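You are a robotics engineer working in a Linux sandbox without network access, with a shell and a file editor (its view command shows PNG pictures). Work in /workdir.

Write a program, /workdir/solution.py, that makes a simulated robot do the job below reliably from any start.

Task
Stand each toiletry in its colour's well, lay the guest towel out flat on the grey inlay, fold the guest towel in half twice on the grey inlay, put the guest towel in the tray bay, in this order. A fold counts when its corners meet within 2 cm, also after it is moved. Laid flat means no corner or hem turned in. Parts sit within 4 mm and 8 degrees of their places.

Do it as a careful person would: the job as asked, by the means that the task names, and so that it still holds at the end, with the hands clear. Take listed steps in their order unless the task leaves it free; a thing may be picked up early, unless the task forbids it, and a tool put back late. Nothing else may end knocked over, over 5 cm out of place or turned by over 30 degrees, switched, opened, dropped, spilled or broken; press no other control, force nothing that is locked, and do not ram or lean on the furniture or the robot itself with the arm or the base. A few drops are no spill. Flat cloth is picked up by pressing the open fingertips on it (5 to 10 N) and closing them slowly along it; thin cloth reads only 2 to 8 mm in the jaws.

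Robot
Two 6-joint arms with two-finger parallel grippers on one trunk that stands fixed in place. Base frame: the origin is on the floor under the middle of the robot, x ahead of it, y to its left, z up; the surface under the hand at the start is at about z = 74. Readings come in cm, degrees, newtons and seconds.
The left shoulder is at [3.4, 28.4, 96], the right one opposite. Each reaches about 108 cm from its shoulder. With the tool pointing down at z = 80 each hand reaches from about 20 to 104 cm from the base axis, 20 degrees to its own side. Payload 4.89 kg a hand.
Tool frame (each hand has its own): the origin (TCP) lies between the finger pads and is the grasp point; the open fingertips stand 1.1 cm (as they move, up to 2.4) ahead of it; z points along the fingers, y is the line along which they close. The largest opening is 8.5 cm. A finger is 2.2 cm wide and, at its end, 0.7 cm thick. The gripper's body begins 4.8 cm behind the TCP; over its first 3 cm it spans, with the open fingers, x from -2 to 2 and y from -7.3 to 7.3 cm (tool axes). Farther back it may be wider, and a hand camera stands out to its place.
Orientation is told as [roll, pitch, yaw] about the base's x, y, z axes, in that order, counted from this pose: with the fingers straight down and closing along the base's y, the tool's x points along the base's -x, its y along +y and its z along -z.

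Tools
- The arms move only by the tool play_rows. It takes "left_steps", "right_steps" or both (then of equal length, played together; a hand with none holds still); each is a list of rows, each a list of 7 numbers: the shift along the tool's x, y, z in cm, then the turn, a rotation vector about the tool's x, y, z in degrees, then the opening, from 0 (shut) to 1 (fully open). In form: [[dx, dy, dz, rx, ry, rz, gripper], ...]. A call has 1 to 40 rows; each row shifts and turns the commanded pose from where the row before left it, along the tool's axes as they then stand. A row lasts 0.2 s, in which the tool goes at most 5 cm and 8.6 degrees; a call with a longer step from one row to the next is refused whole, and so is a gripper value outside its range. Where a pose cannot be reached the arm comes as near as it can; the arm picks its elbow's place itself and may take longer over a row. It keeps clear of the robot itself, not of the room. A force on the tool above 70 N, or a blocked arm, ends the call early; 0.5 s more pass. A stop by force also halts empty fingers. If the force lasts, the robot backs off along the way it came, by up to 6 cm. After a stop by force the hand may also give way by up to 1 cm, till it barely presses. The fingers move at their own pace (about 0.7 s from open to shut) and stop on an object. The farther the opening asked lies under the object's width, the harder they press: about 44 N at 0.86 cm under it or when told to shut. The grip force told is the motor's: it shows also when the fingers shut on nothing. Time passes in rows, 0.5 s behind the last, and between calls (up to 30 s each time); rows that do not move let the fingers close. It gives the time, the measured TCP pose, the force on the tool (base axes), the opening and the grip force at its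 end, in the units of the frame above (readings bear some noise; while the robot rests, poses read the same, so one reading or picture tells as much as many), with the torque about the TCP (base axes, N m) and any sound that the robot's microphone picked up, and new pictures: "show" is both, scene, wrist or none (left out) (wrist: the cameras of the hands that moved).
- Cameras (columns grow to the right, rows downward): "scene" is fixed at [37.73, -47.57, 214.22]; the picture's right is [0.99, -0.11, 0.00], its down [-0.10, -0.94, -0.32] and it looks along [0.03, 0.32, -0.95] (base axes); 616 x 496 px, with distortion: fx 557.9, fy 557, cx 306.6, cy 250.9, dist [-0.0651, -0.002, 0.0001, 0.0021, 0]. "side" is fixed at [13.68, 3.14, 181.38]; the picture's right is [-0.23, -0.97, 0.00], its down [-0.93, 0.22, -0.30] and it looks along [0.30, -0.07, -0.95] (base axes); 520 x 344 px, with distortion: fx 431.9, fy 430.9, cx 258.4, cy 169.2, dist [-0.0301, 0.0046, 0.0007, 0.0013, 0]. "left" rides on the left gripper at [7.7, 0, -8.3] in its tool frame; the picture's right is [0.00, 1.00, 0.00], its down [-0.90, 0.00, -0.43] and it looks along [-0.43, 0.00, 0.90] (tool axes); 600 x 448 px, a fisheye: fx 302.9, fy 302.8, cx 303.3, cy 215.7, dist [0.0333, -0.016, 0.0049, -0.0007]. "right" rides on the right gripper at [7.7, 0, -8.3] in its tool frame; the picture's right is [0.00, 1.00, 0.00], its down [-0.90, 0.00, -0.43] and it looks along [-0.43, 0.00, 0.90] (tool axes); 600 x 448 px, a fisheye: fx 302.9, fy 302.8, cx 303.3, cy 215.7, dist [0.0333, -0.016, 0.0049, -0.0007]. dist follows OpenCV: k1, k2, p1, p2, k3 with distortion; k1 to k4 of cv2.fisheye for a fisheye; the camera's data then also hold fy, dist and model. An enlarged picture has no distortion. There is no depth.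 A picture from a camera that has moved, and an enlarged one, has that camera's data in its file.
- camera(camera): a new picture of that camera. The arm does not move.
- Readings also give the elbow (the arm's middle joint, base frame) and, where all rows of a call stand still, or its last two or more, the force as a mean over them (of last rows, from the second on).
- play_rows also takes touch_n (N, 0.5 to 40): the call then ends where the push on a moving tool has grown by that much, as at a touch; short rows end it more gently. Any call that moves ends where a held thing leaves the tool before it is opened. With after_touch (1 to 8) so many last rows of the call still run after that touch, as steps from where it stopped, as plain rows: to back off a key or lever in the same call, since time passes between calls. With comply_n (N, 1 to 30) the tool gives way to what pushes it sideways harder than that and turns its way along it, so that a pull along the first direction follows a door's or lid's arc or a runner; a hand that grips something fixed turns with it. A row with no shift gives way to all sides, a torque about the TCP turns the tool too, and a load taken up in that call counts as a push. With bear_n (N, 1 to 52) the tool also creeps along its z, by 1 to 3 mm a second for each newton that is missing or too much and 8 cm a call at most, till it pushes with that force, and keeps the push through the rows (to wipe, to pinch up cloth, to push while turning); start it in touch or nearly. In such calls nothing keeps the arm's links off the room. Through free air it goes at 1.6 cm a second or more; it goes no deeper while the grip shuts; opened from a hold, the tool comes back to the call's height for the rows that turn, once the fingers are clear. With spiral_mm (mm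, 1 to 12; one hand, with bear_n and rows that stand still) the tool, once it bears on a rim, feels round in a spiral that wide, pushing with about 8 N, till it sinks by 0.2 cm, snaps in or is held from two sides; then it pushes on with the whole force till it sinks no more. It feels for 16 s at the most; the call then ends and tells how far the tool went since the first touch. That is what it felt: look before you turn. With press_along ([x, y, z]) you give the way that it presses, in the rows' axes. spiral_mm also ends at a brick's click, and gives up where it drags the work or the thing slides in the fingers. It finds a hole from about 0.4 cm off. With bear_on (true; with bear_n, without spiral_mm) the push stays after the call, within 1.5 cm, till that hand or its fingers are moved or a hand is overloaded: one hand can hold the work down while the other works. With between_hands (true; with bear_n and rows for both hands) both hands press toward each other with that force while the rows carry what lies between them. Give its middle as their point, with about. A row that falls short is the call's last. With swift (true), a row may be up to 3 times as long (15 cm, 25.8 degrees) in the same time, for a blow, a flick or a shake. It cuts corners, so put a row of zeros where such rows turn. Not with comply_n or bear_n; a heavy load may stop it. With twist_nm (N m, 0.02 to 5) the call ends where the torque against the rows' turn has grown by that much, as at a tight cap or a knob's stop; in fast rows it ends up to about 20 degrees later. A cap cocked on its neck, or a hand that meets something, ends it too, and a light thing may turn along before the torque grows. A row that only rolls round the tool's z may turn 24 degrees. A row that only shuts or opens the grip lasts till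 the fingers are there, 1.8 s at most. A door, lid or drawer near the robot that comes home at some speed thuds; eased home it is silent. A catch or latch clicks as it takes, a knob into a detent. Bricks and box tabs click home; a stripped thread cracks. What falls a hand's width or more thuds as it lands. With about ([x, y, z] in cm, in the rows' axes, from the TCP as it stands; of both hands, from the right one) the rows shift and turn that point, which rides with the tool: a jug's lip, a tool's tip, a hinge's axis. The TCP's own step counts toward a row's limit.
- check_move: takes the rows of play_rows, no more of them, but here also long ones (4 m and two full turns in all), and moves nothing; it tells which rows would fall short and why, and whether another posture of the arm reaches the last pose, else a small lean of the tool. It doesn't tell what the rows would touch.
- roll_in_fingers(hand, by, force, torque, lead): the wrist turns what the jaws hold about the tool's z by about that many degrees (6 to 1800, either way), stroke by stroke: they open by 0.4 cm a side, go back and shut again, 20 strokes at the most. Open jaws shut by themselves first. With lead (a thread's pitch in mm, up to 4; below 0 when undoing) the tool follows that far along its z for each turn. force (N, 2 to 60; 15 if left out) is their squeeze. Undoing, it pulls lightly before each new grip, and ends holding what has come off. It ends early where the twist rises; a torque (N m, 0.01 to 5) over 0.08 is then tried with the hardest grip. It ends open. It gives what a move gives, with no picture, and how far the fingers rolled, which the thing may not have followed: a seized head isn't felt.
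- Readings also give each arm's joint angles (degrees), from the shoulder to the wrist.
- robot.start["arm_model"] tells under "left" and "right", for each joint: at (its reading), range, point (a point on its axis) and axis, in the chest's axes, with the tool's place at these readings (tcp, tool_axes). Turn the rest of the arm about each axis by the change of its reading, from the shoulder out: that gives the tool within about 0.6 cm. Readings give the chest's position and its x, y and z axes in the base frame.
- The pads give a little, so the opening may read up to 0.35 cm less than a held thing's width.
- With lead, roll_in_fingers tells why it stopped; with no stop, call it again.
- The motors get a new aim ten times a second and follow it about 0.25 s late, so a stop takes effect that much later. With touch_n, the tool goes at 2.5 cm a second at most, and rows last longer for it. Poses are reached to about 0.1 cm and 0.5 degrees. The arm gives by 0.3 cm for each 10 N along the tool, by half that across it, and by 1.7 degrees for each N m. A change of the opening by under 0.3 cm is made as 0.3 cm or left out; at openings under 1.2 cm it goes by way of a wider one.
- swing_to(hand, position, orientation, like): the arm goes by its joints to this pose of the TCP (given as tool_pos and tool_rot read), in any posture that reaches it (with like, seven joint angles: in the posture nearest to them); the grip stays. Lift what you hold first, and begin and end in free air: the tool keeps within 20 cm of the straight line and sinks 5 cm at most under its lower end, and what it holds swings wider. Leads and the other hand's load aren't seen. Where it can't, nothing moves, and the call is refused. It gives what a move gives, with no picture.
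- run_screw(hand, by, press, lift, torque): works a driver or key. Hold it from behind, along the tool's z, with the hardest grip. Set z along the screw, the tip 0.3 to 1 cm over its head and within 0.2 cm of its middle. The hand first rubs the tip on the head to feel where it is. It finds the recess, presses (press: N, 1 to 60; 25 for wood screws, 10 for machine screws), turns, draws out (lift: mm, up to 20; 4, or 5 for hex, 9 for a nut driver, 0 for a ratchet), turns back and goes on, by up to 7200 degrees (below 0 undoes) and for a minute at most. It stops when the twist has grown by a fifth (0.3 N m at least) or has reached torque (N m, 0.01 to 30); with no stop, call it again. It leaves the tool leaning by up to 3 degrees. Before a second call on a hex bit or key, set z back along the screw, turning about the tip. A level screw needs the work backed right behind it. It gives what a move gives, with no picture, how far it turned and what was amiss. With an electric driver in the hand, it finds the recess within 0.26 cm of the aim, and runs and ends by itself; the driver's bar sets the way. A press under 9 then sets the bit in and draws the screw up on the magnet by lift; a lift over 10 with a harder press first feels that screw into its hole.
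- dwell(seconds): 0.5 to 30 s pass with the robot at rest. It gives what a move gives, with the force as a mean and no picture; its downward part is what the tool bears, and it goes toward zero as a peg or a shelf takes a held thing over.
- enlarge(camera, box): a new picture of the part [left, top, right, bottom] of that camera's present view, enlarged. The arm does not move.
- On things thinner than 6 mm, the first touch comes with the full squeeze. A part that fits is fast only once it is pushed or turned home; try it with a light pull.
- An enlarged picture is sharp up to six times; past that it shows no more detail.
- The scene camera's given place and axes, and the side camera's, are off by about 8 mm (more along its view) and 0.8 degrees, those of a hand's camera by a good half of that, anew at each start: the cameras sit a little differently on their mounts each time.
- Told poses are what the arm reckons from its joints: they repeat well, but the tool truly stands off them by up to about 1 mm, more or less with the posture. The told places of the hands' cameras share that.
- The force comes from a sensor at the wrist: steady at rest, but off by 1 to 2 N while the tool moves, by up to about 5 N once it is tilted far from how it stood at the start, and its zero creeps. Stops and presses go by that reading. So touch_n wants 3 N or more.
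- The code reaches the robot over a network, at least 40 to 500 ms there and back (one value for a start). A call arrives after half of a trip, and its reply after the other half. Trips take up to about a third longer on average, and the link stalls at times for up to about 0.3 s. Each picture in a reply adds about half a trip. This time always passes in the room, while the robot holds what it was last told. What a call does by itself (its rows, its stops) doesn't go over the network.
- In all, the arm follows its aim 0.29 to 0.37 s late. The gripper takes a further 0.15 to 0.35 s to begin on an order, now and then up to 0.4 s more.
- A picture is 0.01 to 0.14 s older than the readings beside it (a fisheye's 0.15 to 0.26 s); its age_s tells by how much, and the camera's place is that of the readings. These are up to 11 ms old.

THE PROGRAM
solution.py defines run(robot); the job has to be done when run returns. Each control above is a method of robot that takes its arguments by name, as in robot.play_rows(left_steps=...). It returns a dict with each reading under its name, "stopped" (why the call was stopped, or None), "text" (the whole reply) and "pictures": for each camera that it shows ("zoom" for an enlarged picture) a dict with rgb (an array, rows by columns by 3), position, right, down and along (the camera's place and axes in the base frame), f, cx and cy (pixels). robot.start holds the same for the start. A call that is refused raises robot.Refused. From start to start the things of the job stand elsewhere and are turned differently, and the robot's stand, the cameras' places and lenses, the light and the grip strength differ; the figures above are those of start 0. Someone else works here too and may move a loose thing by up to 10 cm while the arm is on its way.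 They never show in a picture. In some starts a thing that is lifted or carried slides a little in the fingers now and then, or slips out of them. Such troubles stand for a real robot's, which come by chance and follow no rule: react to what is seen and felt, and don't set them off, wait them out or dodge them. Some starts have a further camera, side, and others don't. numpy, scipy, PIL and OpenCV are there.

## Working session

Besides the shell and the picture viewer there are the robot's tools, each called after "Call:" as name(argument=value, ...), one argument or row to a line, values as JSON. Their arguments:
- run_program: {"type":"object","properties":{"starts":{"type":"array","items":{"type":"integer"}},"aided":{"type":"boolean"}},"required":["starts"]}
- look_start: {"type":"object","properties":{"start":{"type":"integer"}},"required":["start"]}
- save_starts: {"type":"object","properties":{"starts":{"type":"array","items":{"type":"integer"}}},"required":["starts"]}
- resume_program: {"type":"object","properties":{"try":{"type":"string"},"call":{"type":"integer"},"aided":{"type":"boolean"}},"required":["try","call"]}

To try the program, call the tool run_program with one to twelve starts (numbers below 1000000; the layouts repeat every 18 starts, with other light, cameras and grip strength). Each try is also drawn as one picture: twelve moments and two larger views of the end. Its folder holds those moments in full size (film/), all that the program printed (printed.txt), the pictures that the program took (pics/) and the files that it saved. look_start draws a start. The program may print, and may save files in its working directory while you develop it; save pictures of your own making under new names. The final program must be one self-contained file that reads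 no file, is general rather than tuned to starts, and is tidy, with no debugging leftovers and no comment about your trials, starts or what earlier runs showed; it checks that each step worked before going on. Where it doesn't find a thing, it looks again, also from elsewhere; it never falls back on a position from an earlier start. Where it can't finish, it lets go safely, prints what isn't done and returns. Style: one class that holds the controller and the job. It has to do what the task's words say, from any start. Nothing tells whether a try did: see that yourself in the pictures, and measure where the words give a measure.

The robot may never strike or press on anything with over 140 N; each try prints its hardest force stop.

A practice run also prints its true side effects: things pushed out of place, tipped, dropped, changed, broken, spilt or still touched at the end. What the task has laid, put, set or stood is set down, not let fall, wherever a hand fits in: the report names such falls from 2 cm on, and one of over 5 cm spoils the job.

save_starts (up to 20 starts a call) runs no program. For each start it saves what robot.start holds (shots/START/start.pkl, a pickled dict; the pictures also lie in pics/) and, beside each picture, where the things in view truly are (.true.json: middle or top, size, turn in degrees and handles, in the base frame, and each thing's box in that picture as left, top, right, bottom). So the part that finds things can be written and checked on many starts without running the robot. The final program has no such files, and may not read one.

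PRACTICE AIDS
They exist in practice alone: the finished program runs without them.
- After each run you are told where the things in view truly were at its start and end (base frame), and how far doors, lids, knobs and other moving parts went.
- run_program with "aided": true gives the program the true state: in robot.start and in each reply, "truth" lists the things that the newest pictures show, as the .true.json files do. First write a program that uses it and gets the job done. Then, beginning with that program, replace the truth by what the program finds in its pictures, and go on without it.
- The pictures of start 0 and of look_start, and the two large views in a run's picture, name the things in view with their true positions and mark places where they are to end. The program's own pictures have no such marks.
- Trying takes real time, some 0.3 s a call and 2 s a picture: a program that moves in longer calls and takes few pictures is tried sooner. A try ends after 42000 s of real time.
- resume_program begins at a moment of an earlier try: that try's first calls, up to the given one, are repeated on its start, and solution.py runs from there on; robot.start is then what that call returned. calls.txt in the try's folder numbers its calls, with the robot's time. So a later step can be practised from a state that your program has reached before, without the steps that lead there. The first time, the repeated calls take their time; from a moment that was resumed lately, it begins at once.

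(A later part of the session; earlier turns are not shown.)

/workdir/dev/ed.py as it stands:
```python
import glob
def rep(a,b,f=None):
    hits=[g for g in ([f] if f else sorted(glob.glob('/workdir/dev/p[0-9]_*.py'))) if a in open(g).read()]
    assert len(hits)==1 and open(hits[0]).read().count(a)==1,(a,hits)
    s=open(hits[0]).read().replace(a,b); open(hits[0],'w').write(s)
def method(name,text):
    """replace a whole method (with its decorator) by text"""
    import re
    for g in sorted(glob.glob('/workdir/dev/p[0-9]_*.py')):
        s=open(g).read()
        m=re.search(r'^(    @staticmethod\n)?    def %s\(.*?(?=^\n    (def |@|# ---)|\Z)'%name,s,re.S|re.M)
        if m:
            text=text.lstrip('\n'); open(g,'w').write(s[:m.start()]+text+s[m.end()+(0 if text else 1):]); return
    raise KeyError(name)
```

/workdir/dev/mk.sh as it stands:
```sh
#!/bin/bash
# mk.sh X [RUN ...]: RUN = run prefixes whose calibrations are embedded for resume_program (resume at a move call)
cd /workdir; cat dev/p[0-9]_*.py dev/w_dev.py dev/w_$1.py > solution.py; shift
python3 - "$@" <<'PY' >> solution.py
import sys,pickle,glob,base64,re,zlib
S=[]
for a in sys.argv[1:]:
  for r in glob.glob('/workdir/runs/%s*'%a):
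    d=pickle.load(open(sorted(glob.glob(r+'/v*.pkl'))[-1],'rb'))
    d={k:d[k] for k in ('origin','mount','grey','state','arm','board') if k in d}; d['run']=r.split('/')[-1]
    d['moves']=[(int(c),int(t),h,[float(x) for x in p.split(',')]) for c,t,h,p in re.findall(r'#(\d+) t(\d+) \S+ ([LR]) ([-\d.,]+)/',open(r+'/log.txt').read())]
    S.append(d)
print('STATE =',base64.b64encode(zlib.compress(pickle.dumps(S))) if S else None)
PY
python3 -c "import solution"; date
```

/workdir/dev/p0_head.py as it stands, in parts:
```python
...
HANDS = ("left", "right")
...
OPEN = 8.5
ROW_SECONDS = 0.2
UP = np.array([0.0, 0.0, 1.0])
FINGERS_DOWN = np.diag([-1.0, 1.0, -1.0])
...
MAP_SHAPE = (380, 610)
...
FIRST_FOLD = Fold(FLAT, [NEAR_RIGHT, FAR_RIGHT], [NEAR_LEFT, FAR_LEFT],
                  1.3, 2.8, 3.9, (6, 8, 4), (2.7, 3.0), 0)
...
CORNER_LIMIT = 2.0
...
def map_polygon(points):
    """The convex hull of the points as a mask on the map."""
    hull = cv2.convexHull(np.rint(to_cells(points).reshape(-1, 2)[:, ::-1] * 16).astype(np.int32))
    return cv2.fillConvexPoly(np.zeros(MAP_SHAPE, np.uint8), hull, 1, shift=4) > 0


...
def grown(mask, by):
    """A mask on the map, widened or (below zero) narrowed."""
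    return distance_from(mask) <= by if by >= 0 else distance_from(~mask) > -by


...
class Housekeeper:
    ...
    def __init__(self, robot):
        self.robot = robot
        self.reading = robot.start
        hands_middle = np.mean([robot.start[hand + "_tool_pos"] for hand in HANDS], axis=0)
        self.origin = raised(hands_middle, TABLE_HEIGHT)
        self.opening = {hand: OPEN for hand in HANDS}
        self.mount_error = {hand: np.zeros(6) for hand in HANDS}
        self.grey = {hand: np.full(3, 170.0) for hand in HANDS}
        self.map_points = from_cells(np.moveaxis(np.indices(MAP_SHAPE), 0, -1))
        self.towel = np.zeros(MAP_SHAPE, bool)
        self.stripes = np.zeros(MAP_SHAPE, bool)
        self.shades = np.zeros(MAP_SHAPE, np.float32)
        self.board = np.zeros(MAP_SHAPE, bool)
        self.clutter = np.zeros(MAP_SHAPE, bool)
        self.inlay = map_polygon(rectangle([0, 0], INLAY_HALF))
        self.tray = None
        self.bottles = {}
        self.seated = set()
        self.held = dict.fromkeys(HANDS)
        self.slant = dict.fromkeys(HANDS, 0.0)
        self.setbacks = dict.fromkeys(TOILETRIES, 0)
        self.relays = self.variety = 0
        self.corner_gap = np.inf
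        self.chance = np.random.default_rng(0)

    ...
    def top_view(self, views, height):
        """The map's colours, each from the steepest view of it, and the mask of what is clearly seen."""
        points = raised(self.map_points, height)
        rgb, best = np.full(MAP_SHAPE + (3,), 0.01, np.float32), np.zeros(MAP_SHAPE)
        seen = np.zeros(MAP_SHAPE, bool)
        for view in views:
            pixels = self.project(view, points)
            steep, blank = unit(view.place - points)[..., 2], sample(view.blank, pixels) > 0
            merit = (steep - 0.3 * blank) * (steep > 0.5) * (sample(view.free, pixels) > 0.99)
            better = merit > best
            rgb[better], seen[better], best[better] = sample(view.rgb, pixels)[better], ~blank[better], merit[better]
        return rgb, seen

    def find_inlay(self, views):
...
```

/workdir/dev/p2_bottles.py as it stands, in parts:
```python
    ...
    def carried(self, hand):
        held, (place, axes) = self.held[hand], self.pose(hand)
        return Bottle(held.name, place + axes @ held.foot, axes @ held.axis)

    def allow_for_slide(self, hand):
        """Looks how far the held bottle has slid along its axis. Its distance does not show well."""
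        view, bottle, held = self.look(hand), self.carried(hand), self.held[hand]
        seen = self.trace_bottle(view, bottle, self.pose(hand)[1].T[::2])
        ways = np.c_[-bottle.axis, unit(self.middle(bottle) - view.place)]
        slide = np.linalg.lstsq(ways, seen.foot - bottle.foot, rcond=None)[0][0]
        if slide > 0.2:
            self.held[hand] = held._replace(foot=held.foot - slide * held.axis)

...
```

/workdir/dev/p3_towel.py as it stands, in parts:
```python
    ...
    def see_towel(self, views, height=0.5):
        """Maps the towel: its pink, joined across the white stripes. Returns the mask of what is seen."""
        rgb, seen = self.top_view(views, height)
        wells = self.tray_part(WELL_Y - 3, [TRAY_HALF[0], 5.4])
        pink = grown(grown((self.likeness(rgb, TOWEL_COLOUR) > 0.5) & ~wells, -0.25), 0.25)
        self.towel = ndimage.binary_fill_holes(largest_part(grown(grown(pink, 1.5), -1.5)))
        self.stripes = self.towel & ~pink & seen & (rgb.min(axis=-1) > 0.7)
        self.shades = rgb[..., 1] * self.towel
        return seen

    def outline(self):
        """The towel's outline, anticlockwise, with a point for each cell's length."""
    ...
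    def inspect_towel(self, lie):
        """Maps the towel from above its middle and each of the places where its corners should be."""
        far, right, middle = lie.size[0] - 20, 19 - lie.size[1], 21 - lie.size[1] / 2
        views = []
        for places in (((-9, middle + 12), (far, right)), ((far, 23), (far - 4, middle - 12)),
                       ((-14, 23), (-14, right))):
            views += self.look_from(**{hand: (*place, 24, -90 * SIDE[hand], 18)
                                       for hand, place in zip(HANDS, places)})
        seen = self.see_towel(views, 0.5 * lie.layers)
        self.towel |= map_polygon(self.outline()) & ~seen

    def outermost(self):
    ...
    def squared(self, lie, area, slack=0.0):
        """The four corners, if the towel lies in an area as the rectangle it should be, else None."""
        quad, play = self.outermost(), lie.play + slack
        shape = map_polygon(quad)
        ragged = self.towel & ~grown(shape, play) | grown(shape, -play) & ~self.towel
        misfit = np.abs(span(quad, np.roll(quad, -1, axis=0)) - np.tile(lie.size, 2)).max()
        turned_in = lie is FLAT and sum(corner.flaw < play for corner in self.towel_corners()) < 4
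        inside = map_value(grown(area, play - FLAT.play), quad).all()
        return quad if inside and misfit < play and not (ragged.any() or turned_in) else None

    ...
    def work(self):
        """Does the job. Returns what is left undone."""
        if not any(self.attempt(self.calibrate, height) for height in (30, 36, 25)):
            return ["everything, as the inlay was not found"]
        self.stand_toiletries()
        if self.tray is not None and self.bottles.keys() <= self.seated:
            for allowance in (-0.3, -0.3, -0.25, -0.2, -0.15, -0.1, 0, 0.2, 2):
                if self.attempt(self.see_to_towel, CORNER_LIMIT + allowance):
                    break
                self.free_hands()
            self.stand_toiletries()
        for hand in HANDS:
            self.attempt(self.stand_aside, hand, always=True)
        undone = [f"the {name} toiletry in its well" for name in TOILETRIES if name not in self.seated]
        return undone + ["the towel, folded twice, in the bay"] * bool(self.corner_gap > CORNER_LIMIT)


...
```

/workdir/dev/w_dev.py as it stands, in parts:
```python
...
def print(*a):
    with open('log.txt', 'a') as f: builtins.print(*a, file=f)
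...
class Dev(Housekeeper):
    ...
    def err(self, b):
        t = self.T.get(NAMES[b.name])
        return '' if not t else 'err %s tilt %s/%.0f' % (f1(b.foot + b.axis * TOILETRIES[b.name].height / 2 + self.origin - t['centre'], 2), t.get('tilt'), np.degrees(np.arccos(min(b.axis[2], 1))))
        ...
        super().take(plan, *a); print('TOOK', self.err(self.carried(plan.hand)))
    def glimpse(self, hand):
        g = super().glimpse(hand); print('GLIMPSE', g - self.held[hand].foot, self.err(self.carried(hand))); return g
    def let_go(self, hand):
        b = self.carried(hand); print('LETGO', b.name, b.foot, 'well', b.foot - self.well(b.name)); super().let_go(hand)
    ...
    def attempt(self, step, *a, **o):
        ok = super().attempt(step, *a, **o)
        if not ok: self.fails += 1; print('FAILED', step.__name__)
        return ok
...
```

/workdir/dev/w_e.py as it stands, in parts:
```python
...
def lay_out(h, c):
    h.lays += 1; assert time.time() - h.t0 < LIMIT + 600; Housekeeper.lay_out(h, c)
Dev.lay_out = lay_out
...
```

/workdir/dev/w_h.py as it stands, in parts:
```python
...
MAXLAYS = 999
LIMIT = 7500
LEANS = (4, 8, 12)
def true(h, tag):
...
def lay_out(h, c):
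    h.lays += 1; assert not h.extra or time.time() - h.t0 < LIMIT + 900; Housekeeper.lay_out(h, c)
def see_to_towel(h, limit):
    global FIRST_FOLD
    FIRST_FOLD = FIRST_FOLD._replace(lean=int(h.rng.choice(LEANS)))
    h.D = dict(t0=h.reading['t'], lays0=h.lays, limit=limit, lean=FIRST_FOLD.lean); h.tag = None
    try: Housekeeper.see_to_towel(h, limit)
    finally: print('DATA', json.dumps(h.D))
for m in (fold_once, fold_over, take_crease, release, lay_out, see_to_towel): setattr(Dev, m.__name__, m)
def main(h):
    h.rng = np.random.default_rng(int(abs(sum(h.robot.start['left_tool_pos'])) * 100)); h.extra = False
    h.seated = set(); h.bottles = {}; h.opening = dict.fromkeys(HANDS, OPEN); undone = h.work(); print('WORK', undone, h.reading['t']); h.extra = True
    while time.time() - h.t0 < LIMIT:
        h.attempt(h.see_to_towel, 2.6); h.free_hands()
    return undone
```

View /workdir/view/a.jpg

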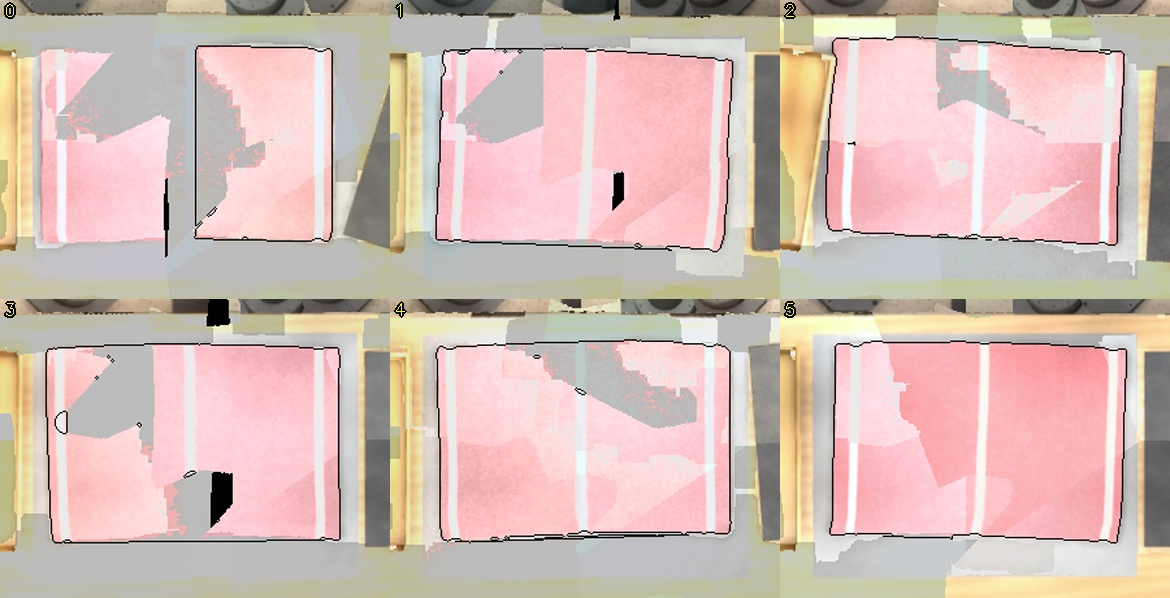

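```bash
cd /workdir/dev; cat > e9.py <<'E'
from ed import *
rep('''        seen = self.see_towel(views, 0.5 * lie.layers)
        self.towel |= map_polygon(self.outline()) & ~seen
''','''        self.see_towel(views, 0.5 * lie.layers)
''')
rep(''' Returns the mask of what is seen."""
        rgb, seen''','''"""
        rgb, seen''')
rep('''        return seen
''','''        self.bare = grown(seen, -1.5) & ~self.towel
''')
rep("| grown(shape, -play) & ~self.towel","| grown(shape, -play) & self.bare")
rep('''        self.stripes = np.zeros(MAP_SHAPE, bool)
''','''        self.bare = np.zeros(MAP_SHAPE, bool)
        self.stripes = np.zeros(MAP_SHAPE, bool)
''')
rep('''                if self.attempt(self.see_to_towel, CORNER_LIMIT + allowance):
''','''                if self.reading["t"] > PATIENCE or self.attempt(self.see_to_towel, CORNER_LIMIT + allowance):
''')
rep("ROW_SECONDS = 0.2\n","ROW_SECONDS, PATIENCE = 0.2, 5000\n")
E
python3 e9.py; sed -i 's/; h.towel|=map_polygon.*$//' t_exp.py; python3 t_exp.py 275 | grep -o "flat.*"; python3 t_exp.py 0 | grep -c "FAIL\|SEAT\|NOTRAY"
python3 - <<'E'
s=open('w_dev.py').read()
a=s.index("    def glimpse"); b=s.index("    def let_go")
s=s[:a]+'''    def allow_for_slide(self, hand):
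        a = self.held[hand].foot; super().allow_for_slide(hand); print('SLIDE', self.held[hand].foot - a, self.err(self.carried(hand)))
'''+s[b:]
open('w_dev.py','w').write(s)
s=open('w_h.py').read()
s=s.replace("LIMIT = 7500\nLEANS = (4, 8, 12)","LIMIT = 9000").replace("assert not h.extra or time.time() - h.t0 < LIMIT + 900","assert time.time() - h.t0 < LIMIT")
s=s.replace("    global FIRST_FOLD\n    FIRST_FOLD = FIRST_FOLD._replace(lean=int(h.rng.choice(LEANS)))\n","").replace("FIRST_FOLD.lean)","FIRST_FOLD.leans[0])")
s=s[:s.index("def main(h)")]+'''def main(h):
    h.seated = set(); h.bottles = {}; h.opening = dict.fromkeys(HANDS, OPEN); undone = h.work(); print('WORK', undone, h.reading['t'])
    return undone, 'gap %.1f' % h.corner_gap
'''
open('w_i.py','w').write(s)
E
./mk.sh i
```

```text
flat 0.1 [-0.1 -0. ] | one 0.2 [ 0.2 -0. ] | two 0.2 [0.  0.1] | bay 0.2 [0. 0.]
flat 0.2 [-0.2 -0. ] | one 0.3 [-0.1  0.1] | two FAIL | bay 0.2 [-0.1  0. ]
flat FAIL | one 0.1 [0.4 0.2] | two 0.2 [0.1 0.1] | bay 1.0 [ 0.  -0.1]
flat 0.2 [-0.2 -0.2] | one 0.0 [0.2 0. ] | two 0.2 [-0.1 -0. ] | bay 0.4 [-0.1  0. ]
flat 0.2 [0.  0.1] | one 0.4 [0. 0.] | two 0.5 [-0.1 -0. ] | bay 1.1 [-0.1  0.1]
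flat 0.2 [-0.1  0. ] | one 0.2 [0. 0.] | two 0.2 [ 0.1 -0. ] | bay 0.2 [ 0.  -0.1]
flat 0.2 [ 0.1 -0.1] | one 0.2 [0.  0.1] | two 0.1 [0. 0.] | bay 0.3 [ 0.  -0.3]
flat 0.2 [0.  0.1] | one 0.4 [-0.1  0.1] | two 0.2 [-0.1  0.1] | bay 0.3 [ 1.6 -0.4]
flat 0.2 [-0.1  0.1] | one 1.0 [ 0. -0.] | two 0.6 [ 0. -0.] | bay 1.3 [ 0.  -0.1]
flat 0.5 [3.6 0. ] | one FAIL | two 2.1 [-0.1 -0.1] | bay 0.0 [ 0.1 -0. ]
0
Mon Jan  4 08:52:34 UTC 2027
```

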